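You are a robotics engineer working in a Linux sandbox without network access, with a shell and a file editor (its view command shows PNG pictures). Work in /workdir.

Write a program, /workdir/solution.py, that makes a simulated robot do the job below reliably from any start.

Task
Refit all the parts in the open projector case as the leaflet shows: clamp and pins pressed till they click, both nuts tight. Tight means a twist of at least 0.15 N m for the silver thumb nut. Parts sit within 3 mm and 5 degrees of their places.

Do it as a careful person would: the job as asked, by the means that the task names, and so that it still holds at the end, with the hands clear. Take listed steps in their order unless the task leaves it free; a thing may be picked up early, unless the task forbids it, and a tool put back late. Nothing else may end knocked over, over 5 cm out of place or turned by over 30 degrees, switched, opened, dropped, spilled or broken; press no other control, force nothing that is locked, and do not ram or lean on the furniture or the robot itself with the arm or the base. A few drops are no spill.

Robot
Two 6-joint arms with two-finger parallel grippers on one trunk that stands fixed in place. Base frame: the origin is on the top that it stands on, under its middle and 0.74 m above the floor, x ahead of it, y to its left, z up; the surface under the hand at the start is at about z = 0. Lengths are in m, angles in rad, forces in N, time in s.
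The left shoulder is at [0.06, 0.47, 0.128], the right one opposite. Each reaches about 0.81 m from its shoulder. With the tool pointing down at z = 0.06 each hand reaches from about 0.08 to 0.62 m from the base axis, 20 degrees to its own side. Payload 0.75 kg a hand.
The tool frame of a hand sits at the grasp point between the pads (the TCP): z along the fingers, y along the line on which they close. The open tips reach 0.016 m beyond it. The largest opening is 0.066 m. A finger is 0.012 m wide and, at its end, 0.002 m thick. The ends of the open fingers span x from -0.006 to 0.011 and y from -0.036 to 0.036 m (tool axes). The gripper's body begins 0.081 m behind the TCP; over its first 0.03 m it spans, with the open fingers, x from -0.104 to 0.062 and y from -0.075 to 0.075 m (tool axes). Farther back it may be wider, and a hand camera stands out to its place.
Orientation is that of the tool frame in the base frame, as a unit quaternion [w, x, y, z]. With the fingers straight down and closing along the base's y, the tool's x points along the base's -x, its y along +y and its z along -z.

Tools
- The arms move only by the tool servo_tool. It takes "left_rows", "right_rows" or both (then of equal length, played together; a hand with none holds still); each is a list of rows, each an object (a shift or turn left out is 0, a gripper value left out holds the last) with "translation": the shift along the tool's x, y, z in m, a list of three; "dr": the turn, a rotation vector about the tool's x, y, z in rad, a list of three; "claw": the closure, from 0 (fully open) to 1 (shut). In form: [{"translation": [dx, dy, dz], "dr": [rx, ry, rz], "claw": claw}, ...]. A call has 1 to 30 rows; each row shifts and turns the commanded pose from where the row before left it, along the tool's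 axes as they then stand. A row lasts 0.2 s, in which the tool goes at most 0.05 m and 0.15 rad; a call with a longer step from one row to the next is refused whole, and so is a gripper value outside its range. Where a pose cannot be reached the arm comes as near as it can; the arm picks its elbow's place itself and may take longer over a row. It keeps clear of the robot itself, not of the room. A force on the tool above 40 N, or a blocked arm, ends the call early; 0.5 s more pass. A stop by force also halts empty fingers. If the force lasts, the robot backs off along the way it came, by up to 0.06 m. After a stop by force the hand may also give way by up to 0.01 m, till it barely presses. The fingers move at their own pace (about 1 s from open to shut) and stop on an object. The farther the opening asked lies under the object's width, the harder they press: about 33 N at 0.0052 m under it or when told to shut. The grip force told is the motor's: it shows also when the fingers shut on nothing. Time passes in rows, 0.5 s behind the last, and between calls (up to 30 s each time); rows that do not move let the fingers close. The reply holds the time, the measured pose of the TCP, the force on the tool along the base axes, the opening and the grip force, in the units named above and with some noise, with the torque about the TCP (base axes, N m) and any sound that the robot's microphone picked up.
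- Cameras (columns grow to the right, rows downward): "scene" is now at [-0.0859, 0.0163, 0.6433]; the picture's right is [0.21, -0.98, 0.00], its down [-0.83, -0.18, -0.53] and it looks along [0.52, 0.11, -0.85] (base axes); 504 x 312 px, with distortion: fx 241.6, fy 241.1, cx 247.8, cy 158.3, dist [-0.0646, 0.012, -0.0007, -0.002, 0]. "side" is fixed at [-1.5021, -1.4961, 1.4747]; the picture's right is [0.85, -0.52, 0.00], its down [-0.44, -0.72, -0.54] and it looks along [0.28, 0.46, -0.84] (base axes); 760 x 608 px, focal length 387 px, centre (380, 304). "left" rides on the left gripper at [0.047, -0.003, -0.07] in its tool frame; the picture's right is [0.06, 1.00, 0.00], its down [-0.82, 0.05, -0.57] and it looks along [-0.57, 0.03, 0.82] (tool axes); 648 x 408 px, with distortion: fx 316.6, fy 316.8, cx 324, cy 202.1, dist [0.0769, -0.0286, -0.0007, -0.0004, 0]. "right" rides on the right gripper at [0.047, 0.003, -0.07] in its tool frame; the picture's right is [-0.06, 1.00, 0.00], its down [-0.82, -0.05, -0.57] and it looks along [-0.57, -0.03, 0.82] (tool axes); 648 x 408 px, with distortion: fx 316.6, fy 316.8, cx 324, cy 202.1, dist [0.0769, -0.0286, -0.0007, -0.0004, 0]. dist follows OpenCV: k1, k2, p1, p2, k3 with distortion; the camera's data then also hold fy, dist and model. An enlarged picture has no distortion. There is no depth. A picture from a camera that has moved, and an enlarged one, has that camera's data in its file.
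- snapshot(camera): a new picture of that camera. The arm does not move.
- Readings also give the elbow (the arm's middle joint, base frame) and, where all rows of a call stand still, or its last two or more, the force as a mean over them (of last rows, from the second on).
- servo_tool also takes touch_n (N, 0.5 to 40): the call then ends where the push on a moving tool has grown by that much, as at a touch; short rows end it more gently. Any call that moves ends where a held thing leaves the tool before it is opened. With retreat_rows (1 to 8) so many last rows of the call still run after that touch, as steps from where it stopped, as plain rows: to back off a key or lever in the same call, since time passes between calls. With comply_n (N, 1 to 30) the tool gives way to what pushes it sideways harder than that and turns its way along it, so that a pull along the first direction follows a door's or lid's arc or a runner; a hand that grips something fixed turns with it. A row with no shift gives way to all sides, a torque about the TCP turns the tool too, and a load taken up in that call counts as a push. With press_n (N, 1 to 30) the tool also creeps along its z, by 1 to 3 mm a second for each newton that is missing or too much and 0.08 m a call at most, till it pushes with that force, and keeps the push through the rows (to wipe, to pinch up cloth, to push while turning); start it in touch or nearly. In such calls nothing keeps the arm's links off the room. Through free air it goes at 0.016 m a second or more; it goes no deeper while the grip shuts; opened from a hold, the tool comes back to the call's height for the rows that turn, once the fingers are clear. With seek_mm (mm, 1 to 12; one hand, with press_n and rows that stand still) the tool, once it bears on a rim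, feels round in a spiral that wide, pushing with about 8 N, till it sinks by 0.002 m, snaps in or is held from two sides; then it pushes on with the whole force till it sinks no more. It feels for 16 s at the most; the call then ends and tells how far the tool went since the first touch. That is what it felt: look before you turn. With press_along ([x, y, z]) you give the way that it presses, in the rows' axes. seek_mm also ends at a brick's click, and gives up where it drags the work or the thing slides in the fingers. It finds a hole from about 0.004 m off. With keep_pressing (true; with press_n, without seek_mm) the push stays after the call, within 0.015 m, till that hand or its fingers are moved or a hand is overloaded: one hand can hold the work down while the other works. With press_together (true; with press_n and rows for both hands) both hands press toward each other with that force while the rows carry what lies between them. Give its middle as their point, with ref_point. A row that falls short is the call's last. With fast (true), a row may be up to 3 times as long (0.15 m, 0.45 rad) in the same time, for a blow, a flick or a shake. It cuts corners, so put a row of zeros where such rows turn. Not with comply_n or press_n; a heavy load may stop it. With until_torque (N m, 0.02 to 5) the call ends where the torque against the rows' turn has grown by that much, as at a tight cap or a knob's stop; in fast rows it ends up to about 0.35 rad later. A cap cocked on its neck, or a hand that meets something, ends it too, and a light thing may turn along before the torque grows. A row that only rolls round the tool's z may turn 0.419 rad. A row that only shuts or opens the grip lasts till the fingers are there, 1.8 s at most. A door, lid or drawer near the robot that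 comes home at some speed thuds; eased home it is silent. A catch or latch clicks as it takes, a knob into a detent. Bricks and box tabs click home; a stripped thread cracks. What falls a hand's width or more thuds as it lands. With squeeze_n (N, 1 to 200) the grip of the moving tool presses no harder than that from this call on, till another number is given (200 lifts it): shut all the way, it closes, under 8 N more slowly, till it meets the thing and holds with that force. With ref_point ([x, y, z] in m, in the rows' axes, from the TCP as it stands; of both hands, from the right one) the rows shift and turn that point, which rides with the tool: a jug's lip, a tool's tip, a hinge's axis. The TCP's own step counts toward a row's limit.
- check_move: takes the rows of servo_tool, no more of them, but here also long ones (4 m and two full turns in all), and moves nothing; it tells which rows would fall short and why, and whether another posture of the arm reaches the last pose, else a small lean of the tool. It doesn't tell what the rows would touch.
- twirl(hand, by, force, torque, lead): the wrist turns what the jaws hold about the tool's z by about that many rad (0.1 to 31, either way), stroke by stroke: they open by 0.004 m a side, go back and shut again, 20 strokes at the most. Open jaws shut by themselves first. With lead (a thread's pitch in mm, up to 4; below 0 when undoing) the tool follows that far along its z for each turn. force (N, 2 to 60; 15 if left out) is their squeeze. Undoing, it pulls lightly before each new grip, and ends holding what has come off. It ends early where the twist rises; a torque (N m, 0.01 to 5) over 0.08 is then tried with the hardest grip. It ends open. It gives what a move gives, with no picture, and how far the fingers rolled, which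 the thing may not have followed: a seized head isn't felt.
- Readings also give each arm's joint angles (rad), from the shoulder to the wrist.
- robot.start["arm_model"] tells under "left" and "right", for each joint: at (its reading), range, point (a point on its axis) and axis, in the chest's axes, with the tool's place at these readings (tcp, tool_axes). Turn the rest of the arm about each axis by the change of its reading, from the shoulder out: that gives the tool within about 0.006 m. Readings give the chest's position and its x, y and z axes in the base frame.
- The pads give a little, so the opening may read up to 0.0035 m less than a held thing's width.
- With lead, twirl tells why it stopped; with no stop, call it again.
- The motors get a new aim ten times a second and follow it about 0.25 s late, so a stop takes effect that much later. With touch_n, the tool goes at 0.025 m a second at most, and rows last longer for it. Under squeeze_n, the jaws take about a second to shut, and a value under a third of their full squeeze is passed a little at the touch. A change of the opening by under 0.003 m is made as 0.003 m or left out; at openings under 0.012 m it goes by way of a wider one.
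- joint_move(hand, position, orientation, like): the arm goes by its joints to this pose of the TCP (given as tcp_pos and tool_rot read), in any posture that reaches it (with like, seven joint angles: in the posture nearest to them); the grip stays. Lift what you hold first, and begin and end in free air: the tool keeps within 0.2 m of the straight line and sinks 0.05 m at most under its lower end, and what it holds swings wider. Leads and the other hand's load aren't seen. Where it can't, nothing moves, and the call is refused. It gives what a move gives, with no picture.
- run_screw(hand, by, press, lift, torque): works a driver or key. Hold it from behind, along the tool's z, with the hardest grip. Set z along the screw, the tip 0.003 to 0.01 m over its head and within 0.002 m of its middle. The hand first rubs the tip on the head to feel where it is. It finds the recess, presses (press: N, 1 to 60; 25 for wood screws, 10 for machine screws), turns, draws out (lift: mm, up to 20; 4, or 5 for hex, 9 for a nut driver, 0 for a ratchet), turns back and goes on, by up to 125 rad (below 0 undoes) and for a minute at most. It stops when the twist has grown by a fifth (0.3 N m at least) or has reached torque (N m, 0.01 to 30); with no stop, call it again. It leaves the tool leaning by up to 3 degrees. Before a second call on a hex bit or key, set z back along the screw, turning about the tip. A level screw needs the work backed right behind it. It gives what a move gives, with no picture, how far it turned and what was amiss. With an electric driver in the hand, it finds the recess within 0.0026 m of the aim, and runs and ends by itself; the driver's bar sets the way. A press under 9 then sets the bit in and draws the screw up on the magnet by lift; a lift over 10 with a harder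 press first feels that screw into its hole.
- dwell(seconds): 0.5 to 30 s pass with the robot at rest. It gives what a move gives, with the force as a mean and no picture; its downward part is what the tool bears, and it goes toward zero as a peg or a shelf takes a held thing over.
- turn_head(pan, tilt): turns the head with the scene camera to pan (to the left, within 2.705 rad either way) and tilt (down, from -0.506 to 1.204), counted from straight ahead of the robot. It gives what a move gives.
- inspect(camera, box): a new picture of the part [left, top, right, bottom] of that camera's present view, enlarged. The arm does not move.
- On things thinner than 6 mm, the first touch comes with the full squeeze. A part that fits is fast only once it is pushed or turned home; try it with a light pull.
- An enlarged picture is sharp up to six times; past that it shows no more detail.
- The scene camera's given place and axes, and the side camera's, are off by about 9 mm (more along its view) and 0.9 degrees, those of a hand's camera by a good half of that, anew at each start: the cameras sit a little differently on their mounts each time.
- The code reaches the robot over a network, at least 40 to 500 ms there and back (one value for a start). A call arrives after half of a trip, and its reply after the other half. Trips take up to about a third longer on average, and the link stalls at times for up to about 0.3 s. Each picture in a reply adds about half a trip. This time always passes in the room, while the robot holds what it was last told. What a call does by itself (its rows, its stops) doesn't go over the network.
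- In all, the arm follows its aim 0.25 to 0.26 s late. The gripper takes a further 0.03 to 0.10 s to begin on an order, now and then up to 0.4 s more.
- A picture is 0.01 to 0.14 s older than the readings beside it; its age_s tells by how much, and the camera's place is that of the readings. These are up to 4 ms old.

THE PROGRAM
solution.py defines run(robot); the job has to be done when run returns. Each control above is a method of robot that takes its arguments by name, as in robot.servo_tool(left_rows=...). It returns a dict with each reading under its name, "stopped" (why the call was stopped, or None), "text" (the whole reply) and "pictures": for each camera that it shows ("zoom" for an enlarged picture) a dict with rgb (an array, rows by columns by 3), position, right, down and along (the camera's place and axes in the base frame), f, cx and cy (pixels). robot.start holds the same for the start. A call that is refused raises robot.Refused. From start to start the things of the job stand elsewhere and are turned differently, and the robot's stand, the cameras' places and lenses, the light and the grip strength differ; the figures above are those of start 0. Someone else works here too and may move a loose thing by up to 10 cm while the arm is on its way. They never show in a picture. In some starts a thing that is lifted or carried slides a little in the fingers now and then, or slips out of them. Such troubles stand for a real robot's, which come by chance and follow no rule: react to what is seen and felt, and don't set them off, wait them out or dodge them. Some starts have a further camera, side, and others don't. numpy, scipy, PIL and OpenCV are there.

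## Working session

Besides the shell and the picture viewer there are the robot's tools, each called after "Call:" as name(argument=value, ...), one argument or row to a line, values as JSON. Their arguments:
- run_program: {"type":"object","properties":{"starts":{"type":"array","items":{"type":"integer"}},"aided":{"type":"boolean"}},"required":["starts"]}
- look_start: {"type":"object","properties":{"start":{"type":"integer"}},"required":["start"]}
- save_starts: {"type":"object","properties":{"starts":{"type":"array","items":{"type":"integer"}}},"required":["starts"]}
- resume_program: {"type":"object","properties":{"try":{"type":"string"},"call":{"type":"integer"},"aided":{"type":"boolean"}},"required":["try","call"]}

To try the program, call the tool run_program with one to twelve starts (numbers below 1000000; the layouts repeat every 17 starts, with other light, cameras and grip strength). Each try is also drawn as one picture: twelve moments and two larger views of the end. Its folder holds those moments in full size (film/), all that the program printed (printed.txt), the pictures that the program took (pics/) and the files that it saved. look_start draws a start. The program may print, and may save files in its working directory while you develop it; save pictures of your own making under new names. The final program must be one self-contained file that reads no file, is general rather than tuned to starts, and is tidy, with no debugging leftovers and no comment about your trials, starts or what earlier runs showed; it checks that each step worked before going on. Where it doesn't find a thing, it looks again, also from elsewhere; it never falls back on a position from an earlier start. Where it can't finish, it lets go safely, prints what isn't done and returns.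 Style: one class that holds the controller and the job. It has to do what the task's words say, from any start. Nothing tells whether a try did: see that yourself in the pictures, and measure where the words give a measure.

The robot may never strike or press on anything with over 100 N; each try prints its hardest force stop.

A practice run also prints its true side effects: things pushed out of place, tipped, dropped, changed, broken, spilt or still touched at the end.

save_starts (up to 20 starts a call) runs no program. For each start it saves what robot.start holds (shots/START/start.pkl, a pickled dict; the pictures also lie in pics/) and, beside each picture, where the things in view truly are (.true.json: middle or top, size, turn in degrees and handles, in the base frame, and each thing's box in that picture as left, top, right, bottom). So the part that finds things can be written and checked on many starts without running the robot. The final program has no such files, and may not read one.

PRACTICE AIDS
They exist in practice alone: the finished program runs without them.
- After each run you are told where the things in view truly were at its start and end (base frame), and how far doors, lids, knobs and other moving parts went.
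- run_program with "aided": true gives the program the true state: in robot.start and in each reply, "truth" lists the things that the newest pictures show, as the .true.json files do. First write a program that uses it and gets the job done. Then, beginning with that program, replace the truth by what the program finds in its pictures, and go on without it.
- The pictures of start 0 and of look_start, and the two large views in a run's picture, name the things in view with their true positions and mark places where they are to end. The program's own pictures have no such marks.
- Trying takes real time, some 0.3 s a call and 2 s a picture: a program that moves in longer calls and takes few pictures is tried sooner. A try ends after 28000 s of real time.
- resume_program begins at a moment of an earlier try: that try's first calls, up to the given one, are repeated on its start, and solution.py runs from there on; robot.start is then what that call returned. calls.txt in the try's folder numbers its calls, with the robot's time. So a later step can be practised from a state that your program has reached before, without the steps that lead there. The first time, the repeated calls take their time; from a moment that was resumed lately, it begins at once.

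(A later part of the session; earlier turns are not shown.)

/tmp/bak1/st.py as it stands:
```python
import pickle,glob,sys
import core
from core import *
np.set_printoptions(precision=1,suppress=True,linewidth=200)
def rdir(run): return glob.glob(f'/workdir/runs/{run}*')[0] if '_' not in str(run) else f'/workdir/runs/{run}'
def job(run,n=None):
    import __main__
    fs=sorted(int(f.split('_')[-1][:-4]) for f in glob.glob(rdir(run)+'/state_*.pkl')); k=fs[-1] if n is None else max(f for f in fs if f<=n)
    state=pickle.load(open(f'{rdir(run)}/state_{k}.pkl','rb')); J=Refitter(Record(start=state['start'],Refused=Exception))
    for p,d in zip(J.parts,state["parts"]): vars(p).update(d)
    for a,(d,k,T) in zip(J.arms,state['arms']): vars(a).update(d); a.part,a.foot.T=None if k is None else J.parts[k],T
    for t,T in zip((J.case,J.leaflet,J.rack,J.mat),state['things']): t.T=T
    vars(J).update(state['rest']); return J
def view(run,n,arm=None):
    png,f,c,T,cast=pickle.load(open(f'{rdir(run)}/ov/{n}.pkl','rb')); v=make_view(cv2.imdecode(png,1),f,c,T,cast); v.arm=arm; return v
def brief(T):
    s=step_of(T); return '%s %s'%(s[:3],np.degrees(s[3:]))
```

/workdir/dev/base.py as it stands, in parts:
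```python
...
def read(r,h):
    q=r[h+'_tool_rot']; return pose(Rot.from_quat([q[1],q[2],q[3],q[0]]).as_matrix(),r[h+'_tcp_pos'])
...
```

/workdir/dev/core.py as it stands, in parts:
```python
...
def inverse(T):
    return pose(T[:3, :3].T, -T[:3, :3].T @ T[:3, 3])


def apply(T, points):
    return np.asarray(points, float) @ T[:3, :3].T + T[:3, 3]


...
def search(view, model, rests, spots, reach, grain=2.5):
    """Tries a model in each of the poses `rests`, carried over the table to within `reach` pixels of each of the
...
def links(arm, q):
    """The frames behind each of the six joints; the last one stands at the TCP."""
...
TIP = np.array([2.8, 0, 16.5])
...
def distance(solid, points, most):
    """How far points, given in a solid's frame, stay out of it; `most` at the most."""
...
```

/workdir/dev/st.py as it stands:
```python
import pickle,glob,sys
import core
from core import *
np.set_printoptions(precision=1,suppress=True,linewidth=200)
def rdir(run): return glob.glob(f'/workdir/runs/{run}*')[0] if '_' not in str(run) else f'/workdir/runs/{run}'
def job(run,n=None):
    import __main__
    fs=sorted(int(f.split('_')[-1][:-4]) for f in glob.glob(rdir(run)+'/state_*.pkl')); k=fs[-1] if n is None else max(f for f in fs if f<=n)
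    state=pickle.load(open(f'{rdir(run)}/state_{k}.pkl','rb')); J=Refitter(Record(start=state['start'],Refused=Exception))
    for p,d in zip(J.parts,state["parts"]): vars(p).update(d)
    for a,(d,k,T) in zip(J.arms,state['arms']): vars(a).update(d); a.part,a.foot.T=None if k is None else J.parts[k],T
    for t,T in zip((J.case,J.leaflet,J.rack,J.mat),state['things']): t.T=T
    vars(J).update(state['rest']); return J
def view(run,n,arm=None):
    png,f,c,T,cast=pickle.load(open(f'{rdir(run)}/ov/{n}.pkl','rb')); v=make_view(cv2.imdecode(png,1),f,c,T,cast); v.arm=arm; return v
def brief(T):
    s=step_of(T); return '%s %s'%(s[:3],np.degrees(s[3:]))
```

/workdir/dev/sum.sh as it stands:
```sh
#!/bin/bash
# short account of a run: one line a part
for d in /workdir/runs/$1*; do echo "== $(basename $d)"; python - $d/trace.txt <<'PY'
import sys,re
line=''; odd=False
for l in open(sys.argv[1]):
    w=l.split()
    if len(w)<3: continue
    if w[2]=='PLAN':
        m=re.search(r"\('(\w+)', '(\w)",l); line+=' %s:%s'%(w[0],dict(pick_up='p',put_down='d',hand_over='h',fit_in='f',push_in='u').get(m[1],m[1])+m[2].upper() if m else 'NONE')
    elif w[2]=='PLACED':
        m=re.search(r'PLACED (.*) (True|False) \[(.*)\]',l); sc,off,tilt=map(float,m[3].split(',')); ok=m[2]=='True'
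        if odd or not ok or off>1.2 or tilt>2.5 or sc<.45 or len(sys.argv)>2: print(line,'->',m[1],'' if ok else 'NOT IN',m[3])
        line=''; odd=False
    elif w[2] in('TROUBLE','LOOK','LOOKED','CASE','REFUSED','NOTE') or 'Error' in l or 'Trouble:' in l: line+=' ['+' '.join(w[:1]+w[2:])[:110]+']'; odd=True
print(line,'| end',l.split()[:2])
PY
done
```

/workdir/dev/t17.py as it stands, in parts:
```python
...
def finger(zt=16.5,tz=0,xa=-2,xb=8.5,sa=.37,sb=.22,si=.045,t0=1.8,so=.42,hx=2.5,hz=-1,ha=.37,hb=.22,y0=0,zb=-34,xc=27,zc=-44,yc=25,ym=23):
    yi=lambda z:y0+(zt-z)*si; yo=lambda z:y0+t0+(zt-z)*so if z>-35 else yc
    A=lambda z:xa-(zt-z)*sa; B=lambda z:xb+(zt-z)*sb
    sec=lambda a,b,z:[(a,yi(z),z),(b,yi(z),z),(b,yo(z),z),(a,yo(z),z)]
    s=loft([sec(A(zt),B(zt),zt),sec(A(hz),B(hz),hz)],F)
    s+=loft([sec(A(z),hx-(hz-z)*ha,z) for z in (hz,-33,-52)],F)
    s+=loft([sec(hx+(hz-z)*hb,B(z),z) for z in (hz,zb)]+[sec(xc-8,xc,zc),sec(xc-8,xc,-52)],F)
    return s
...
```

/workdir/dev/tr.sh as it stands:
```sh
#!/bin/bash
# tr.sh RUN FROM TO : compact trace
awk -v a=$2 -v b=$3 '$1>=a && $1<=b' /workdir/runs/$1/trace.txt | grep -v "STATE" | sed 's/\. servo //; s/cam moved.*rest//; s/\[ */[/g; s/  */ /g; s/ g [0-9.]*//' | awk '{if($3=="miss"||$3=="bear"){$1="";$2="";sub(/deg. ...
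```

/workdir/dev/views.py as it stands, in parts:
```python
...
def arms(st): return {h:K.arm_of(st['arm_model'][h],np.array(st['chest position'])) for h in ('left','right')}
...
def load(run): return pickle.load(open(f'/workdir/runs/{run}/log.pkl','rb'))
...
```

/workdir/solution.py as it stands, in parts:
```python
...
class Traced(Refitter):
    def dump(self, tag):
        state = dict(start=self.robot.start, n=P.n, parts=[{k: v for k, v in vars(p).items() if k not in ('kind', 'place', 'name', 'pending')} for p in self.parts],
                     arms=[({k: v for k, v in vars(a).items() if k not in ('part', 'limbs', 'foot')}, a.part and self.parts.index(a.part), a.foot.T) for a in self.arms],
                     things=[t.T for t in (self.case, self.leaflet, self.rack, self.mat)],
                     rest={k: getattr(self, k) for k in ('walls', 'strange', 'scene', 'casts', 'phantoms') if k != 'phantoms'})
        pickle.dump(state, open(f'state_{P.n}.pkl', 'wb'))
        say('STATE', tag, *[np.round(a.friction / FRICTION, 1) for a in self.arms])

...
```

```bash
cd /workdir/dev; ./sum.sh 038 | cut -c1-400; grep -n "PLAN power" ../runs/038_start2016/trace.txt; n=$(grep "PLAN power" ../runs/038_start2016/trace.txt | head -1 | cut -d' ' -f1); ./tr.sh 038_start2016 $n $((n+26)) 150; awk '$1>=655 && $1<=735 {printf "%s:%s:%s ",$1,int($2),substr($4,1,4)}' ../runs/036_start2016/calls.txt; ls ../runs/036_start2016/pics | grep png | sort -n | awk -F_ '$1>670 && $1<765 {printf "%s ",$1}'
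```

```text
== 038_start2016
 436:pR 452:hL 473:fL [475 TROUBLE the left arm was stopped: stopped in row 5 (left hand): the held thing left the tool; the commande] [477 LOOK ROUND, missing ['clamp']] [496 LOOKED ROUND, missing []] 497:pR 516:hL 540:fL -> clamp  1, 0, 0
 666:pL [687 TROUBLE the fingers did not get the power board] [689 LOOK ROUND, missing ['power board']] [708 LOOKED ROUND, missing []] 709:pL [729 TROUBLE the fingers did not get the power board] [731 LOOK ROUND, missing ['power board']] [750 LOOKED ROUND, missing []] 751:pL [763 TROUBLE the fingers did not get the power board] [765 LOOK ROUND, missing ['power board']] [784 LOOKED ROUND, missing [
 904:pL [911 TROUBLE the first speaker is not where it was] [913 LOOK ROUND, missing ['first speaker']] [933 LOOKED ROUND, missing []] 934:pR 949:dR 959:pL 977:fL -> first speaker  0.64, 0.38, 0.25
 | end ['1689', '2367']
870:666 876 PLAN power board ('pick_up', 'left', 'cost 7.2', 'tilt 31', 'gap', 60.0) 2s
913:709 927 PLAN power board ('pick_up', 'left', 'cost 7.8', 'tilt 31', 'gap', 60.0) 2s
955:751 991 PLAN power board ('pick_up', 'left', 'cost 2.4', 'tilt 15', 'gap', 66.0) 6s
980:785 1034 PLAN power board ('pick_up', 'left', 'cost 2.4', 'tilt 10', 'gap', 66.0) 6s
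1001:800 1072 PLAN power board ('put_down', 'left', 'cost 4.3', 'tilt 19', 'gap', 65.0) 2s
1014:810 1087 PLAN power board ('pick_up', 'left', 'cost 5.8', 'tilt 50', 'gap', 66.0) 1s
1026:835 1104 PLAN power board ('pick_up', 'left', 'cost 2.0', 'tilt 10', 'gap', 66.0) 2s
1045:849 1137 PLAN power board ('hand_over', 'right', 'cost 4.4', 'tilt 53', 'gap', 15.0) 1s
1072:871 1170 PLAN power board ('fit_in', 'right', 'cost 4.3', 'tilt 44', 'gap', 13.0) 0s

666  PLAN power board ('pick_up', 'left', 'cost 7.2', 'tilt 31', 'gap', 60.0) 2s
667  . joint l [312.7 372.9 103.9] F [3.1 -1.5 1.3] gap 58.8
668  l 24 [164.9 361.9 90.5] F [0.4 -0.4 3.6] gap 58.8
669  look power board True 0.82 [3.7 -1.5 -1. ] [0.2 -0.6 1.2]
670  l 7 [164.8 362. 90.4] F [1. -1.1 3. ] Mz -0.09 gap 58.7 |  miss [-16.9 -9. -45.1] 
671  l 7 [152.7 353.3 93.6] F [2.2 0.7 5.5] Mz -0.12 gap 58.7 |  miss [-3.8 -0.1 -48.6] 
672  l 7 [148.7 351.8 94.9] F [1. -0.5 5.4] Mz -0.11 gap 58.7 |  miss [0.3 1.2 -49.9] 
673  l 7 [147.9 351.5 95.7] F [0.6 -1.1 4.4] gap 58.8 |  miss [1.1 1.5 -50.7] 
674  l 7 [148.6 351.3 95.2] F [0.7 -1.4 3.4] gap 58.8 |  miss [0.3 1.6 -50.1] 
675  look power board True 0.83 [0.1 -0.1 -0.3] [0. 0.2 0. ]
676  l 8 [142.7 348.7 94.6] F [0.3 -0.4 5.8] gap 58.7 |  miss [-0.6 0.6 -61.2] 
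677  l 9 [141.3 349.1 95.4] F [2.7 -0.6 7.5] gap 58.7 |  miss [0.9 0.2 -62. ] 
678  l 9 [141.3 349.1 95.4] F [1.6 -0.8 6.7] Mz -0.10 gap 58.8 |  miss [0.9 0.1 -62. ] 
679  l 9 [140.2 349.1 96.3] F [0.1 -1.3 6.5] gap 58.8 |  miss [2. 0.1 -62.9] 
680  l 9 [140.3 348. 94.5] F [3.1 -0.7 6.5] Mz -0.12 gap 58.7 |  miss [1.9 1.3 -61.1] 
681  l 19 [136.6 347.9 96.4] F [1.2 -0.2 5.8] gap 58.8 |  miss [1.6 -0.6 -69.7] 
682  l 30 [138.4 348. 95.7] F [0.9 -1.1 5.5] gap 58.8
683  l 3 [138.5 348. 95.5] F [0.8 -0.2 4.5] Mz -0.10 gap 58.8 |  miss [-0.1 -0.7 -124.6] 
684  l 1 [138.2 348.6 94.1] F [-0.6 1.1 2. ] gap 0.0
685  l 2 [138.2 348.7 94. ] F [-1. 0.1 1.3] gap 0.0
686  l 1 [139.6 347. 94.1] F [0.9 -2. 0. ] gap 59.4
687  l 8 [173.1 349.6 192. ] F [0.6 0. 3. ] Mz -0.10 gap 60.1 |  miss [-8.3 12.9 -119. ] 
687  TROUBLE the fingers did not get the power board
688  l 1 [173. 349.6 191.9] F [0.7 -0.1 2.4] gap 60.1
689  r 1 [302. -440.4 304.8] F [0.9 0. -0.6] gap 15.8
689  LOOK ROUND, missing ['power board']
690  . joint l [173. 349.9 191.5] F [3. -0.4 0.3] gap 60.1
691  l 12 [299.8 432.5 298.8] F [-3.6 0.3 -4.9] gap 60.1

655:843:serv 656:846:serv 657:848:serv 658:851:serv 659:853:serv 660:858:serv 661:862:serv 662:863:serv 663:865:serv 664:866:serv 665:867:serv 666:870:serv 667:870:serv 668:871:serv 669:872:join 670:875:serv 671:875:insp 672:875:insp 673:876:insp 674:876:insp 675:876:insp 676:876:insp 677:876:insp 678:877:insp 679:877:insp 680:877:insp 681:877:insp 682:877:insp 683:878:insp 684:878:insp 685:878:insp 686:878:insp 687:878:insp 688:895:insp 689:898:join 690:904:serv 691:904:insp 692:905:serv 693:907:serv 694:908:serv 695:910:serv 696:912:serv 697:912:insp 698:914:serv 699:916:serv 700:918:serv 701:920:serv 702:922:serv 703:926:serv 704:930:serv 705:932:serv 706:933:serv 707:934:serv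 708:936:serv 709:937:serv 710:938:serv 711:938:join 712:944:serv 713:945:insp 714:945:insp 715:945:insp 716:945:insp 717:945:insp 718:946:insp 719:946:insp 720:946:insp 721:946:insp 722:946:insp 723:947:insp 724:947:insp 725:947:insp 726:947:insp 727:947:insp 728:948:insp 729:948:insp 730:965:join 731:969:serv 732:969:insp 733:973:join 734:976:serv 735:976:insp 691 694 701 718 719 720 721 722 723 724 725 726 727 728 729 730 731 732 733 734 735 739 745 762 763 764 
```

```bash
cd /workdir/dev; ./tr.sh 038_start2016 709 729 150 | head -24; ./tr.sh 038_start2016 751 764 150;  ./tr.sh 038_start2016 785 850 150 | grep -v "LOOK"; sed -n 801,846p core.py
```

```text
709  PLAN power board ('pick_up', 'left', 'cost 7.8', 'tilt 31', 'gap', 60.0) 2s
710  . joint l [300.5 432.8 299.9] F [3.1 -0.4 2.2] gap 60.1
711  l 27 [169.8 361.2 81.1] F [1.1 -0.7 1.4] gap 60.1
712  look power board True 0.67 [4.1 -2.5 -1.4] [0.2 -0.4 1.3]
713  l 6 [169.6 361.2 80.9] F [2.8 1. 2.4] Mz -0.14 gap 60.1 |  miss [-26.9 -11.4 -32.9] 
714  l 6 [164.1 355. 83.7] F [1.6 -0.8 2.6] Mz -0.10 gap 60.1 |  miss [-20.7 -4.9 -35.7] 
715  l 6 [162.3 354.7 83.5] F [0.5 -0.9 2. ] gap 60.1 |  miss [-18.4 -4.8 -35.5] 
716  l 6 [162.9 352.9 84.2] F [0.9 0.3 2. ] gap 60.1 |  miss [-19.1 -3. -36.2] 
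717  l 6 [161.9 352.9 83.4] F [0.6 0.4 2.4] Mz -0.10 gap 60.1 |  miss [-18. -2.9 -35.4] 
718  look power board True 0.69 [-0. 0.4 0.2] [-0.1 -0. -0.1]
719  l 7 [161.7 353.4 81.9] F [1.3 -0.1 2.3] gap 60.1 |  miss [-24.3 -6.6 -45.7] 
720  l 7 [162.8 355.3 83.3] F [4.9 -1.8 1. ] Mz -0.10 gap 60.1 |  miss [-25.3 -8.5 -47.1] 
721  l 7 [162.4 354.5 84.3] F [1.9 -0.4 1.8] gap 60.1 |  miss [-24.9 -7.7 -48.1] 
722  l 7 [163.4 355.9 84.2] F [0.9 0.6 1.1] gap 60.1 |  miss [-25.9 -9.1 -48. ] 
723  l 7 [162.3 354.5 84. ] F [1.1 0.1 1.3] gap 60.1 |  miss [-24.8 -7.7 -47.8] 
724  l 18 [161.6 354.3 83.3] F [2.6 -0.9 1. ] gap 60.1 |  miss [-27.9 -9.3 -53.8] 
725  l 27 [176.1 364.1 70.7] F [0.3 -0.3 3.3] Mz -0.09 gap 60.1 |  miss [-42.3 -19.1 -84.5] 
726  l 1 [175.9 364.1 70.5] F [0.4 0.4 2.1] gap 0.0
727  l 2 [175.7 364.1 70.4] F [-0.3 0.8 3.2] gap 0.0
728  l 1 [175.6 363.7 69.2] F [2.5 -0.4 -0.5] gap 59.5
729  l 6 [211.7 361.9 153.4] F [0.6 -0.3 -3.6] gap 59.7 |  miss [-51.6 -2.1 -77.4] 
729  TROUBLE the fingers did not get the power board


751  PLAN power board ('pick_up', 'left', 'cost 2.4', 'tilt 15', 'gap', 66.0) 6s
752  l 1 [297.6 434.3 303.8] F [0.1 -0.6 -2.2] gap 65.7
753  . joint l [297.6 434.3 303.9] F [1.4 0. 1.3] gap 65.7
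754  l 15 [122.5 324.5 90.5] F [2.5 -3.3 -0.3] gap 65.7
755  look power board True 0.42 [-0.8 6.9 1.6] [-8.3 1.2 -4.4]
756  l 6 [119.7 332.5 52.2] F [1. -0.1 2.5] gap 65.7 |  miss [-0.2 -0.5 1.5] 
757  look power board True 0.44 [-1. 0.2 -0.6] [0.3 -6. -5.3]
758  l 5 [113.6 336.2 36.8] F [0.8 -0.2 3.6] gap 65.7 |  miss [0.4 -0.1 -0.3] 
759  l 3 [113.1 336.7 28.3] F [0.4 -0.5 2.6] gap 65.7 |  miss [0.5 -0. 0.2] 
760  l 1 [113.3 336.4 27.4] F [0.2 -0.6 5.8] gap 50.1
761  l 2 [113.3 336.4 27.4] F [0.7 -0.8 5.9] gap 50.1
762  l 1 [113.3 336.5 27.3] F [-0.3 -0.2 2.2] gap 66.0
763  l 8 [116.7 335.5 81.1] F [-0.6 -1.4 -2.9] gap 66.0 |  miss [-0. -2.1 2.3] 
763  TROUBLE the fingers did not get the power board
764  l 1 [116.8 335.4 81.2] F [-0.6 -0.8 -4.5] gap 66.0


785  PLAN power board ('pick_up', 'left', 'cost 2.4', 'tilt 10', 'gap', 66.0) 6s
786  . joint l [300. 434. 298.6] F [4.1 -0.1 4.3] gap 66.0
787  l 15 [122.3 315.7 88.2] F [3.1 -2.9 0.9] gap 66.0
788  look power board True 0.46 [-0.4 5.4 1.5] [-6.3 -2.7 -5. ]
789  l 6 [113.9 324.6 47.9] F [0.6 -1.2 2.6] gap 66.0 |  miss [2.2 -1.5 2.5] 
790  l 2 [116.8 322.1 49. ] F [2.2 -3.5 -0.1] gap 66.0 |  miss [-0.7 1.4 -1.1] 
791  l 1 [116.5 323.1 47. ] F [-0.5 0.5 -0.9] gap 66.0 |  miss [-0.4 0.2 2. ] 
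792  look power board True 0.69 [-3.2 1.8 -1.2] [1.9 -3.1 -15.8]
793  l 8 [111.9 326.2 32.1] F [0.2 -0.4 3.3] gap 66.0 |  miss [0.3 -0.8 -1.1] 
794  l 3 [113.1 325.1 23.7] F [-4.1 2.3 14.5] gap 65.7 |  miss [0.9 1.2 -0.5] 
795  l 1 [113.4 324.3 23.1] F [-3. -2.9 12.9] gap 57.1
796  l 2 [113.5 324.4 23.1] F [-2.7 -1.7 12.6] gap 57.1
797  l 7 [113.1 327.2 77. ] F [0.5 -1. -3.9] gap 57.1 |  miss [-0.4 -2.7 0.9] 
799  load 0.74 [-0.3 -0.3 0.6] [0.1 -0. 0.8]
800  PLAN power board ('put_down', 'left', 'cost 4.3', 'tilt 19', 'gap', 65.0) 2s
801  . joint l [113.1 326.3 78. ] F [0.9 -3.6 0.3] gap 57.1
802  l 13 [129.1 58.6 76.4] F [-1.9 7.3 0. ] gap 57.1
804  load 0.73 [0. 0.1 -0.1] [0.1 0.1 -0.1]
805  l 7 [129. 57.2 33.1] F [-0.5 -0.8 1.8] gap 57.1 |  miss [-0.1 0.3 -1.8] 
806  l 4 [130.2 57.4 23.9] F [-0.5 3.1 7.5] gap 57.1 |  miss [-1.5 0. -1.2] 
807  l 1 [130.3 57.4 23.9] F [0.2 -0.7 -0.1] gap 66.0
808  l 8 [129.5 58.9 75. ] F [0.1 -1.7 -3.5] gap 66.0 |  miss [-0.4 -1.1 4.3] 
809  look power board True 0.37 [-1.2 -0.7 1.9] [-0.8 -2.3 -0.3]
810  PLAN power board ('pick_up', 'left', 'cost 5.8', 'tilt 50', 'gap', 66.0) 1s
811  . joint l [129.5 58.4 75.9] F [-0.1 -2.1 1.2] gap 66.0
812  l 22 [101.7 120.3 58. ] F [0.4 -0.6 2.1] gap 66.0
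813  look power board False 0.21 [0. 0. 0.] [0. 0. 0.]
813  TROUBLE the power board is not where it was
814  l 1 [101.8 120.5 57.8] F [0.2 -0.4 2.6] gap 66.0
815  r 1 [302. -440.4 304.8] F [-0.7 0.1 -0.2] gap 15.8
816  . joint l [101.9 120.8 57.5] F [-1.3 -1.7 -1.1] Mz 0.11 gap 66.0
817  l 24 [299. 433.9 302.1] F [3.7 -1.1 3. ] gap 66.0
835  PLAN power board ('pick_up', 'left', 'cost 2.0', 'tilt 10', 'gap', 66.0) 2s
836  . joint l [298.1 434.1 301.3] F [0.9 0.2 -0.9] gap 66.0
837  l 18 [140.7 98.3 82.9] F [0.6 -1. 3. ] gap 66.0
838  look power board True 0.81 [-2. -0.2 -0.1] [-0. 2.4 -1.2]
839  l 6 [135.9 92.5 50.6] F [1. 1.3 2.7] gap 66.0 |  miss [0. -1.2 0. ] 
840  look power board True 0.79 [0.7 0.2 0.5] [0.1 0.1 0.2]
841  l 4 [134.7 88.8 38. ] F [1.2 -0.6 2. ] Mz -0.10 gap 66.0 |  miss [-0.5 1.7 -0.6] 
842  l 1 [133.7 90.4 37.3] F [1.9 -7. -1.2] gap 66.0 |  miss [0.4 0.1 0.7] 
843  l 3 [132.5 89.4 28.8] F [-0.3 -0.3 2.2] gap 66.0 |  miss [0.9 0.3 0.7] 
844  l 1 [132.5 89.5 28.6] F [-0.9 0.4 5.3] gap 50.8
845  l 2 [132.5 89.5 28.6] F [0.2 1.4 5.1] gap 50.8
846  l 7 [131. 91.7 80.5] F [0.8 -0.9 -4.5] gap 50.8 |  miss [1.3 -1.7 3.2] 
848  load 0.78 [0. -0.1 0.2] [-0.4 0.3 -0.2]
849  PLAN power board ('hand_over', 'right', 'cost 4.4', 'tilt 53', 'gap', 15.0) 1s
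850  . joint l [131.4 91.2 81.5] F [0.4 -3.2 1.9] gap 50.8

# ---------------------------------------------------------------- the robot

DARK = (48, 42, 36)
TIP = np.array([2.8, 0, 16.5])


def finger_shape(back=-52):
    """The finger on the tool's +y side with the gripper shut, as far back as asked: a tip, two struts with a hole
    between them, and a carriage."""
    def section(x0, x1, z):
        inner, outer = (16.5 - z) * 0.102, min(1.4 + (16.5 - z) * 0.447, 25.8)
        return [(x0, inner, z), (x1, inner, z), (x1, outer, z), (x0, outer, z)]

    pieces = ([(-1.7, 8.2, 16.5), (-8, 11.6, -0.8)],
              [(-8, 1.9, -0.8), (-18.7, -8.8, -30), (-26.7, -16.8, -52)],
              [(1.9, 11.6, -0.8), (7.1, 17.4, -30), (8.4, 18.9, -37.4), (18.6, 26.6, -46.5), (18.6, 26.6, -52)])
    shape = [loft([section(*s) for s in piece if s[2] >= back], DARK)[0] for piece in pieces]
    return shape + box(-24, 24, -6, 28, -72, -52, DARK)


def palm_shape():
    """The rail, the camera, and the housing behind them."""
    shape = box(-21, 21, -75, 75, -100, -72, DARK) + box(35, 64, -24, 24, -125, -71, DARK)
    return shape + box(-104, 40, -28, 28, -135, -93, DARK) + box(-36, 36, -36, 36, -225, -100, DARK)


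def link_shapes(arm):
    """The shapes that turn with an arm's first three joints."""
    upper = box(-24, 24, -48, 48, 0, 45, DARK) + box(-14, 14, -14, 14, 45, arm.upper[2], DARK)
    upper += box(-22, arm.upper[0] + 24, -46, 46, arm.upper[2] - 24, arm.upper[2] + 24, DARK)
    fore = box(-24, 24, -46, 46, -24, 50, DARK) + box(-24, 24, -26, 26, 50, arm.fore + 20, DARK)
    return [box(-26, 26, -48, 48, -50, 22, DARK), upper, fore]


def foot_shape():
    """An arm's foot, about its first axis."""
    shape = moved(rod(106, 0, 22, DARK, sides=8), turn('z', 22.5)) + rod(72, 22, 80, DARK, sides=12)
    return shape + box(-190, -70, -52, 52, 0, 70, DARK)


def pole_shape():
    leaning = np.eye(4)
    leaning[0, 2] = -0.24
    return rod(54, 0, 24, DARK, sides=12) + moved(rod(24, 24, 540, DARK, sides=12), leaning)
```

```bash
cd /workdir/dev; export OMP_NUM_THREADS=1 OPENBLAS_NUM_THREADS=1; sed -n 524,643p core.py | grep -n "def \|\"\"\"" ; cat > t72.py <<'E'
from st import *
rows=[]
for d in sorted(glob.glob('/workdir/runs/03[2348]_*')+glob.glob('/workdir/runs/02[68]_*')):
    run=d.split('/')[-1]
    try: J=job(run)
    except Exception as e: print(run,e); continue
    for k,l in enumerate(open(d+'/joints.txt')):
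        w=l.split()
        if len(w)<19: continue
        arm=J.arms[w[0]=='True']; v=np.array(w[1:],float); c,q=v[:6],v[6:12]
        T=links(arm,q)[5]; C=links(arm,c)[5]; e=np.linalg.norm(apply(T,TIP)-apply(C,TIP)); 
        r=np.linalg.norm((T[:3,3]-arm.shoulder)[:2])
        if r<230 or e>25:
            L=[(limb,F) for limb,F in zip(arm.limbs,links(arm,q))]
            f=apply(arm.foot.T,arm.foot.cloud); 
            own=[f[f[:,2]<25],f[f[:,2]>=25],apply(L[0][1],L[0][0].cloud),apply(L[1][1],L[1][0].cloud)]
            ds=[distance(J.palm.solid,apply(inverse(T),p),120) for p in own]
            fs=[]
            for p in own:
                loc=apply(inverse(T),p); loc[:,1]=np.abs(loc[:,1])-30; fs.append(distance(J.finger.solid,loc,120))
            rows.append((run,k,w[0][0],e,np.linalg.norm(v[12:15]),r,T[2,3],np.array(ds),np.array(fs),q))
pickle.dump(rows,open('/tmp/rows.pkl','wb'))
for r in rows:
    if r[3]>25 and r[4]<12: print(r[0],r[1],r[2],'e %.0f F %.0f r %.0f z %.0f'%r[3:7],r[7].round(),r[8].round(),np.round(r[9],2).tolist())
print('closest reached')
ok=[r for r in rows if r[3]<20]
for j in range(4):
    for r in sorted(ok,key=lambda r:r[7][j])[:5]: print(j,r[0],r[1],r[2],'e %.0f F %.0f r %.0f z %.0f'%r[3:7],r[7].round(),r[8].round(),np.round(r[9],2).tolist())
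E
timeout 550 python t72.py | cut -c1-190 | head -90
```

```text
3:def arm_of(description, chest):
4:    """An arm's axes with all joints at zero, from the robot's description of it."""
17:def links(arm, q):
18:    """The frames behind each of the six joints; the last one stands at the TCP."""
30:def jacobian(arm, q):
31:    """The tool's step, in its own frame, for a turn of each joint."""
37:def joints_for(arm, T, near=None):
38:    """Joint angles, elbow up, for a tool pose: those next to `near`, else with the wrist unflipped.
39:    They may lie beyond the limits; None if the pose is out of reach."""
57:def gravity_loads(arm, q):
58:    """Rough torques of the arm's own weight about its joints, in N m."""
76:def true_joints(arm, q):
80:def tool_at(arm, q):
81:    """Where the tool truly is when the joints read q."""
85:def mount_of(arm):
89:def readings_for(arm, T, near=None):
90:    """What the joints read when the tool is truly at T; None if it is out of reach."""
95:def camera_slopes(arm, q):
96:    """The camera's pose, and its step for a change of each error. Without q: its pose on the tool."""
107:def calibrate(arm):
108:    """Fits an arm's errors to its sightings, each (joint readings, camera pose, covariance)."""
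026_start2 6 T e 26 F 4 r 655 z 313 [120 120 120 120] [120 120 120 120] [1.35, 0.61, 0.63, -0.27, 1.05, 2.95]
026_start2 159 F e 30 F 6 r 560 z 81 [120 120 120 120] [120 120 120 120] [0.84, 0.8, 0.83, 0.06, 1.5, -2.22]
026_start2 199 F e 26 F 11 r 648 z 24 [120 120 120 120] [120 120 120 120] [0.79, 0.93, 0.81, 0.03, 1.01, 0.06]
026_start2 200 F e 35 F 4 r 648 z 25 [120 120 120 120] [120 120 120 120] [0.79, 0.93, 0.81, 0.03, 1.01, 0.06]
026_start2 204 F e 29 F 3 r 654 z 78 [120 120 120 120] [120 120 120 120] [0.78, 0.92, 0.66, 0.03, 1.16, 0.06]
026_start2 209 F e 27 F 3 r 545 z 68 [120 120 120 120] [120 120 120 120] [1.55, 0.92, 0.68, -0.29, 1.71, 2.07]
026_start3 48 F e 26 F 5 r 545 z 96 [120 120 120 120] [120 120 120 120] [0.61, 0.73, 0.89, -0.03, 1.52, 1.32]
026_start3 101 F e 25 F 4 r 526 z 97 [120 120 120 120] [120 120 120 120] [1.33, 0.65, 1.03, -0.04, 1.46, 1.81]
026_start3 186 T e 26 F 9 r 684 z 61 [120 120 120 120] [120 120 120 120] [1.37, 0.83, 1.01, 0.34, 0.59, -0.49]
026_start3 187 T e 27 F 8 r 684 z 61 [120 120 120 120] [120 120 120 120] [1.37, 0.83, 1.01, 0.34, 0.58, -0.48]
026_start3 209 T e 36 F 4 r 684 z 81 [120 120 120 120] [120 120 120 120] [1.38, 0.8, 1.0, 0.33, 0.62, -0.48]
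026_start3 422 F e 26 F 5 r 532 z 75 [120 120 120 120] [120 120 120 120] [1.34, 0.69, 1.04, -0.04, 1.42, -0.03]
026_start3 440 T e 31 F 4 r 608 z 67 [120 120 120 120] [120 120 120 120] [0.46, 0.73, 1.03, -0.04, 1.03, 0.07]
026_start3 450 F e 29 F 4 r 590 z 71 [120 120 120 120] [120 120 120 120] [1.45, 0.63, 1.21, 0.03, 0.91, -0.2]
026_start5 113 F e 27 F 4 r 534 z 64 [120 120 120 120] [120 120 120 120] [1.37, 0.69, 1.08, 0.05, 1.35, -0.76]
026_start5 116 F e 25 F 4 r 536 z 116 [120 120 120 120] [120 120 120 120] [1.37, 0.66, 0.96, 0.05, 1.5, -0.75]
026_start5 345 F e 32 F 6 r 579 z 88 [120 120 120 120] [120 120 120 120] [1.29, 0.83, 0.79, -0.36, 1.46, 1.31]
026_start5 509 T e 28 F 4 r 586 z 105 [120 120 120 120] [120 120 120 120] [1.27, 0.71, 0.95, -0.31, 1.27, 0.88]
026_start5 527 T e 25 F 4 r 515 z 73 [120 120 120 120] [120 120 120 120] [1.32, 0.65, 1.11, -0.0, 1.42, 0.6]
026_start5 544 T e 25 F 4 r 552 z 75 [120 120 120 120] [120 120 120 120] [1.25, 0.77, 0.89, -0.0, 1.48, 0.01]
026_start5 559 T e 28 F 11 r 627 z 50 [120 120 120 120] [120 120 120 120] [1.31, 0.95, 0.69, -0.31, 1.27, -2.23]
026_start5 632 T e 34 F 5 r 629 z 66 [120 120 120 120] [120 120 120 120] [0.45, 0.94, 0.64, 0.27, 1.31, 2.36]
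026_start5 642 F e 35 F 5 r 637 z 71 [120 120 120 120] [120 120 120 120] [1.49, 0.85, 0.8, 0.06, 1.11, -0.09]
026_start6 193 F e 33 F 5 r 572 z 92 [120 120 120 120] [120 120 120 120] [1.08, 0.77, 0.85, 0.22, 1.42, 0.13]
026_start6 290 T e 26 F 3 r 557 z 73 [120 120 120 120] [120 120 120 120] [1.4, 0.79, 0.86, -0.01, 1.47, -0.89]
026_start6 414 T e 25 F 9 r 652 z 79 [120 120 120 120] [120 120 120 120] [1.24, 0.93, 0.63, 0.11, 1.2, 2.79]
026_start6 415 T e 28 F 7 r 652 z 77 [120 120 120 120] [120 120 120 120] [1.24, 0.93, 0.63, 0.11, 1.19, 2.79]
026_start6 427 T e 33 F 4 r 614 z 75 [120 120 120 120] [120 120 120 120] [0.5, 0.8, 0.9, -0.31, 1.16, -2.31]
026_start6 454 F e 26 F 4 r 562 z 79 [120 120 120 120] [120 120 120 120] [0.59, 0.83, 0.76, 0.06, 1.54, 0.61]
026_start6 576 F e 32 F 5 r 640 z 47 [120 120 120 120] [120 120 120 120] [0.83, 0.92, 0.76, 0.3, 1.14, -0.76]
026_start7 6 T e 29 F 9 r 638 z 262 [120 120 120 120] [120 120 120 120] [0.6, 0.69, 0.74, 0.93, 1.2, 2.08]
026_start7 29 F e 28 F 3 r 571 z 90 [120 120 120 120] [120 120 120 120] [-0.25, 0.64, 1.11, -0.27, 1.16, -2.22]
026_start7 190 F e 26 F 7 r 504 z 94 [120 120 120 120] [120 120 120 120] [1.11, 0.6, 1.14, 0.04, 1.45, -0.08]
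026_start7 421 T e 25 F 4 r 533 z 81 [120 120 120 120] [120 120 120 120] [0.74, 0.65, 1.09, -0.06, 1.36, -0.09]
026_start7 459 T e 36 F 4 r 652 z 80 [120 120 120 120] [120 120 120 120] [0.62, 0.89, 0.71, -0.11, 1.12, 0.12]
026_start7 470 F e 26 F 3 r 523 z 80 [120 120 120 120] [120 120 120 120] [1.45, 0.68, 1.04, 0.03, 1.46, 1.26]
026_start7 484 T e 34 F 6 r 743 z 35 [120 120 120 120] [120 120 120 120] [0.84, 1.1, 0.63, -0.23, 0.55, 0.18]
026_start7 485 T e 38 F 3 r 742 z 65 [120 120 120 120] [120 120 120 120] [0.84, 1.07, 0.6, -0.21, 0.62, 0.16]
026_start7 489 T e 42 F 9 r 750 z 42 [120 120 120 120] [120 120 120 120] [0.72, 1.12, 0.59, -0.07, 0.54, -0.03]
026_start7 492 T e 39 F 5 r 747 z 70 [120 120 120 120] [120 120 120 120] [0.84, 1.09, 0.53, -0.2, 0.64, 0.15]
026_start7 496 T e 32 F 4 r 745 z 38 [120 120 120 120] [120 120 120 120] [0.84, 1.11, 0.62, -0.23, 0.55, 0.18]
026_start7 497 T e 41 F 4 r 745 z 68 [120 120 120 120] [120 120 120 120] [0.84, 1.08, 0.56, -0.2, 0.64, 0.15]
026_start7 502 T e 35 F 5 r 749 z 45 [120 120 120 120] [120 120 120 120] [0.72, 1.11, 0.59, -0.07, 0.54, -0.04]
026_start7 503 T e 40 F 4 r 743 z 34 [120 120 120 120] [120 120 120 120] [0.84, 1.11, 0.63, -0.24, 0.55, 0.19]
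026_start7 504 T e 43 F 4 r 744 z 66 [120 120 120 120] [120 120 120 120] [0.84, 1.08, 0.56, -0.23, 0.63, 0.18]
026_start7 508 T e 37 F 12 r 743 z 34 [120 120 120 120] [120 120 120 120] [0.84, 1.11, 0.62, -0.23, 0.55, 0.18]
026_start7 509 T e 42 F 5 r 742 z 63 [120 120 120 120] [120 120 120 120] [0.84, 1.08, 0.58, -0.2, 0.63, 0.16]
026_start7 513 T e 32 F 3 r 749 z 50 [120 120 120 120] [120 120 120 120] [0.72, 1.11, 0.58, -0.07, 0.55, -0.03]
026_start7 514 T e 35 F 3 r 743 z 33 [120 120 120 120] [120 120 120 120] [0.84, 1.11, 0.62, -0.24, 0.56, 0.18]
026_start7 515 T e 41 F 9 r 742 z 60 [120 120 120 120] [120 120 120 120] [0.84, 1.09, 0.57, -0.22, 0.64, 0.17]
026_start7 523 T e 37 F 4 r 743 z 31 [120 120 120 120] [120 120 120 120] [0.84, 1.11, 0.62, -0.24, 0.55, 0.19]
026_start7 524 T e 35 F 3 r 743 z 64 [120 120 120 120] [120 120 120 120] [0.84, 1.08, 0.58, -0.22, 0.63, 0.18]
026_start7 529 T e 43 F 5 r 744 z 56 [120 120 120 120] [120 120 120 120] [0.84, 1.09, 0.58, -0.21, 0.61, 0.16]
026_start7 534 T e 34 F 9 r 744 z 33 [120 120 120 120] [120 120 120 120] [0.84, 1.12, 0.61, -0.22, 0.56, 0.17]
026_start7 535 T e 41 F 4 r 743 z 59 [120 120 120 120] [120 120 120 120] [0.84, 1.09, 0.56, -0.2, 0.64, 0.15]
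026_start7 539 T e 38 F 8 r 749 z 43 [120 120 120 120] [120 120 120 120] [0.72, 1.12, 0.58, -0.08, 0.55, -0.03]
026_start7 540 T e 40 F 9 r 743 z 31 [120 120 120 120] [120 120 120 120] [0.83, 1.11, 0.62, -0.22, 0.56, 0.17]
026_start7 541 T e 42 F 4 r 742 z 60 [120 120 120 120] [120 120 120 120] [0.84, 1.09, 0.56, -0.2, 0.64, 0.15]
026_start7 545 T e 36 F 3 r 746 z 31 [120 120 120 120] [120 120 120 120] [0.84, 1.13, 0.59, -0.23, 0.55, 0.18]
026_start7 546 T e 40 F 4 r 747 z 59 [120 120 120 120] [120 120 120 120] [0.84, 1.11, 0.54, -0.21, 0.63, 0.15]
026_start7 551 T e 38 F 7 r 744 z 33 [120 120 120 120] [120 120 120 120] [0.84, 1.11, 0.62, -0.24, 0.55, 0.19]
026_start7 552 T e 41 F 5 r 743 z 64 [120 120 120 120] [120 120 120 120] [0.84, 1.08, 0.58, -0.21, 0.62, 0.16]
026_start7 556 T e 37 F 5 r 745 z 31 [120 120 120 120] [120 120 120 120] [0.84, 1.12, 0.61, -0.22, 0.55, 0.17]
026_start7 557 T e 39 F 8 r 744 z 60 [120 120 120 120] [120 120 120 120] [0.84, 1.09, 0.57, -0.21, 0.63, 0.15]
026_start7 561 T e 39 F 4 r 750 z 43 [120 120 120 120] [120 120 120 120] [0.72, 1.12, 0.57, -0.08, 0.55, -0.02]
026_start7 563 T e 36 F 4 r 744 z 33 [120 120 120 120] [120 120 120 120] [0.83, 1.11, 0.63, -0.22, 0.54, 0.17]
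026_start7 564 T e 40 F 5 r 742 z 62 [120 120 120 120] [120 120 120 120] [0.84, 1.07, 0.6, -0.21, 0.61, 0.15]
026_start7 568 T e 34 F 3 r 746 z 37 [120 120 120 120] [120 120 120 120] [0.84, 1.12, 0.6, -0.23, 0.56, 0.18]
026_start7 569 T e 40 F 8 r 747 z 68 [120 120 120 120] [120 120 120 120] [0.84, 1.09, 0.55, -0.21, 0.63, 0.16]
026_start7 573 T e 39 F 4 r 745 z 31 [120 120 120 120] [120 120 120 120] [0.83, 1.12, 0.6, -0.22, 0.56, 0.17]
026_start7 574 T e 41 F 6 r 744 z 59 [120 120 120 120] [120 120 120 120] [0.83, 1.09, 0.56, -0.21, 0.63, 0.15]
026_start7 579 T e 35 F 8 r 743 z 36 [120 120 120 120] [120 120 120 120] [0.83, 1.1, 0.63, -0.22, 0.55, 0.17]
026_start7 580 T e 40 F 7 r 741 z 66 [120 120 120 120] [120 120 120 120] [0.84, 1.06, 0.6, -0.2, 0.63, 0.15]
026_start7 584 T e 38 F 6 r 743 z 28 [120 120 120 120] [120 120 120 120] [0.84, 1.11, 0.64, -0.24, 0.54, 0.19]
026_start7 585 T e 39 F 9 r 741 z 56 [120 120 120 120] [120 120 120 120] [0.84, 1.07, 0.62, -0.23, 0.6, 0.17]
026_start7 591 T e 27 F 7 r 753 z 53 [120 120 120 120] [120 120 120 120] [0.72, 1.13, 0.53, -0.08, 0.58, -0.03]
026_start7 593 T e 32 F 7 r 744 z 37 [120 120 120 120] [120 120 120 120] [0.84, 1.11, 0.61, -0.23, 0.56, 0.18]
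026_start7 594 T e 40 F 5 r 743 z 66 [120 120 120 120] [120 120 120 120] [0.84, 1.08, 0.56, -0.21, 0.65, 0.15]
026_start7 598 T e 36 F 3 r 750 z 49 [120 120 120 120] [120 120 120 120] [0.72, 1.12, 0.56, -0.06, 0.56, -0.04]
026_start7 600 T e 40 F 4 r 745 z 64 [120 120 120 120] [120 120 120 120] [0.84, 1.09, 0.56, -0.21, 0.63, 0.15]
026_start7 605 T e 32 F 11 r 750 z 42 [120 120 120 120] [120 120 120 120] [0.72, 1.12, 0.58, -0.08, 0.54, -0.03]
026_start7 608 T e 33 F 2 r 742 z 31 [120 120 120 120] [120 120 120 120] [0.84, 1.11, 0.62, -0.23, 0.56, 0.18]
026_start7 617 T e 33 F 4 r 744 z 29 [120 120 120 120] [120 120 120 120] [0.84, 1.12, 0.6, -0.23, 0.56, 0.17]
026_start7 618 T e 39 F 10 r 742 z 51 [120 120 120 120] [120 120 120 120] [0.84, 1.1, 0.57, -0.2, 0.64, 0.15]
026_start7 623 T e 30 F 6 r 746 z 36 [120 120 120 120] [120 120 120 120] [0.84, 1.12, 0.59, -0.22, 0.56, 0.17]
026_start7 624 T e 38 F 5 r 746 z 63 [120 120 120 120] [120 120 120 120] [0.84, 1.11, 0.52, -0.19, 0.65, 0.14]
026_start7 628 T e 29 F 7 r 746 z 36 [120 120 120 120] [120 120 120 120] [0.84, 1.12, 0.6, -0.23, 0.56, 0.18]
026_start7 629 T e 42 F 4 r 744 z 59 [120 120 120 120] [120 120 120 120] [0.84, 1.09, 0.58, -0.21, 0.61, 0.16]
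026_start8 202 F e 28 F 12 r 574 z 72 [120 120 120 120] [120 120 120 120] [0.64, 0.69, 1.1, 0.33, 1.16, 2.12]
026_start8 203 F e 27 F 10 r 575 z 73 [120 120 120 120] [120 120 120 120] [0.64, 0.67, 1.13, 0.35, 1.11, 2.1]
```

```bash
cd /workdir/dev; export OMP_NUM_THREADS=1 OPENBLAS_NUM_THREADS=1; python - <<'E'
import pickle,numpy as np
np.set_printoptions(precision=0,suppress=True,linewidth=200)
rows=[r for r in pickle.load(open('/tmp/rows.pkl','rb')) if r[5]<230]
def p(r): print(r[0][4:],r[1],r[2],'e %.0f F %.0f r %.0f z %.0f'%r[3:7],r[7],r[8],np.round(r[9],2).tolist())
print(len(rows))
for r in [r for r in rows if r[3]>22][::2][:16]: p(r)
ok=[r for r in rows if r[3]<18]
for j in range(4):
    print('reached, by',j)
    seen=set()
    for r in sorted(ok,key=lambda r:r[7][j]):
        if (r[0],r[1]//25) not in seen and len(seen)<4: seen.add((r[0],r[1]//25)); p(r)
import glob,re
big=[]
for f in glob.glob('/workdir/runs/03[2348]_*/trace.txt'):
    L=open(f).read().splitlines()
    for l in L:
        m=re.search(r'miss \[(.*?)\]',l)
        if m:
            v=np.array(m[1].split(),float)
            if np.linalg.norm(v)>9: big.append((f.split('/')[3][4:],l.split()[0],int(np.linalg.norm(v))))
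print(len(big),[b for b in big if b[0]!='start2016'])
E
```

```text
706
start2016 308 F e 66 F 3 r 150 z 90 [95. 67. 42. 49.] [44. 46. 46. 45.] [0.27, -0.31, 2.5, 0.39, 1.4, 0.61]
start2016 310 F e 74 F 6 r 148 z 95 [83. 60. 41. 45.] [47. 45. 38. 45.] [0.32, -0.31, 2.52, 0.44, 1.44, 0.58]
start2016 312 F e 75 F 4 r 148 z 95 [84. 61. 42. 44.] [48. 45. 39. 45.] [0.32, -0.31, 2.52, 0.44, 1.44, 0.59]
start2016 314 F e 85 F 8 r 146 z 95 [84. 57. 38. 40.] [48. 42. 37. 42.] [0.34, -0.33, 2.53, 0.45, 1.44, 0.62]
start2016 316 F e 86 F 7 r 145 z 96 [84. 57. 38. 41.] [49. 42. 37. 41.] [0.35, -0.34, 2.53, 0.45, 1.45, 0.61]
start2016 318 F e 92 F 6 r 144 z 96 [85. 55. 36. 39.] [49. 41. 34. 39.] [0.36, -0.35, 2.54, 0.46, 1.44, 0.63]
start2016 320 F e 144 F 3 r 165 z 192 [120. 120. 103.  86.] [115.  97.  88.  90.] [0.26, -0.38, 2.23, 0.47, 1.8, 0.65]
start2016 324 F e 70 F 3 r 155 z 84 [85. 59. 41. 49.] [38. 47. 48. 51.] [0.29, -0.28, 2.51, 0.42, 1.37, -2.41]
start2016 326 F e 73 F 2 r 156 z 84 [86. 61. 44. 49.] [39. 49. 49. 52.] [0.31, -0.26, 2.5, 0.42, 1.38, -2.41]
start2016 328 F e 84 F 3 r 155 z 82 [85. 59. 42. 49.] [37. 48. 48. 51.] [0.31, -0.26, 2.51, 0.42, 1.38, -2.41]
start2016 330 F e 86 F 3 r 154 z 84 [86. 61. 45. 49.] [39. 49. 48. 50.] [0.3, -0.26, 2.5, 0.42, 1.39, -2.41]
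start2016 332 F e 86 F 2 r 154 z 84 [87. 61. 45. 49.] [38. 49. 48. 50.] [0.31, -0.26, 2.5, 0.42, 1.39, -2.41]
start2016 334 F e 126 F 3 r 157 z 71 [84. 58. 48. 51.] [36. 48. 49. 54.] [0.24, -0.19, 2.49, 0.4, 1.35, -2.49]
reached, by 0
start2 357 F e 5 F 3 r 169 z 31 [51. 17. 47. 55.] [44. 54. 87. 92.] [-1.37, -0.56, 2.81, 0.04, 0.67, 0.0]
start30 229 F e 1 F 3 r 215 z 44 [ 54.  68.  96. 101.] [ 49.  72. 111. 115.] [-0.04, -0.11, 2.53, -0.66, 1.06, -0.86]
start30 439 T e 5 F 3 r 177 z 20 [57. 29. 48. 53.] [27. 27. 50. 62.] [1.05, -0.37, 2.72, 0.11, 0.72, -2.38]
start32 408 T e 1 F 3 r 225 z 22 [57. 57. 85. 88.] [49. 58. 76. 80.] [0.96, -0.2, 2.56, -0.13, 0.72, 2.23]
reached, by 1
start9 241 T e 2 F 3 r 167 z 20 [66. 12. 49. 52.] [ 7. 15. 58. 62.] [1.13, -0.36, 2.7, -0.02, 0.79, -1.07]
start2 355 F e 2 F 3 r 167 z 36 [56. 17. 47. 55.] [48. 54. 86. 92.] [-1.36, -0.59, 2.8, 0.04, 0.71, 0.0]
start21 79 F e 2 F 2 r 187 z 66 [60. 21. 36. 42.] [58. 55. 63. 71.] [-0.56, -0.73, 2.8, 0.17, 0.68, -0.57]
start5 88 F e 2 F 4 r 155 z 67 [65. 21. 16. 24.] [54. 46. 41. 48.] [-0.79, -0.88, 2.84, 0.28, 0.86, -0.7]
reached, by 2
start5 82 F e 2 F 3 r 135 z 120 [103.  60.  15.  25.] [68. 59. 32. 43.] [-0.94, -1.09, 2.72, 0.28, 1.19, -0.76]
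start10 294 F e 2 F 14 r 148 z 24 [60. 28. 15. 19.] [32. 48. 70. 64.] [1.44, -0.37, 2.71, -0.24, 0.9, -2.62]
start21 76 F e 2 F 2 r 162 z 117 [101.  59.  35.  42.] [70. 56. 56. 66.] [-0.7, -0.93, 2.68, 0.19, 1.05, -0.64]
start21 367 F e 1 F 2 r 161 z 23 [85. 55. 39. 43.] [ 52.  65.  97. 102.] [1.64, -0.22, 2.59, -0.01, 0.97, -2.96]
reached, by 3
start10 293 F e 1 F 4 r 148 z 31 [67. 35. 15. 19.] [35. 49. 69. 82.] [1.45, -0.39, 2.7, -0.23, 0.94, -2.61]
start5 84 F e 2 F 2 r 149 z 87 [79. 35. 15. 24.] [60. 49. 36. 45.] [-0.86, -0.98, 2.8, 0.29, 0.99, -0.74]
start21 79 F e 2 F 2 r 187 z 66 [60. 21. 36. 42.] [58. 55. 63. 71.] [-0.56, -0.73, 2.8, 0.17, 0.68, -0.57]
start21 367 F e 1 F 2 r 161 z 23 [85. 55. 39. 43.] [ 52.  65.  97. 102.] [1.64, -0.22, 2.59, -0.01, 0.97, -2.96]
42 [('start20', '851', 9), ('start23', '364', 15), ('start23', '665', 10), ('start17', '444', 9), ('start17', '450', 9), ('start17', '473', 10), ('start17', '772', 9), ('start17', '812', 10), ('start30', '348', 13), ('start28', '745', 9), ('start28', '978', 10), ('start18', '997', 10), ('start32', '481', 11), ('start21', '427', 14), ('start7', '1262', 9)]
```

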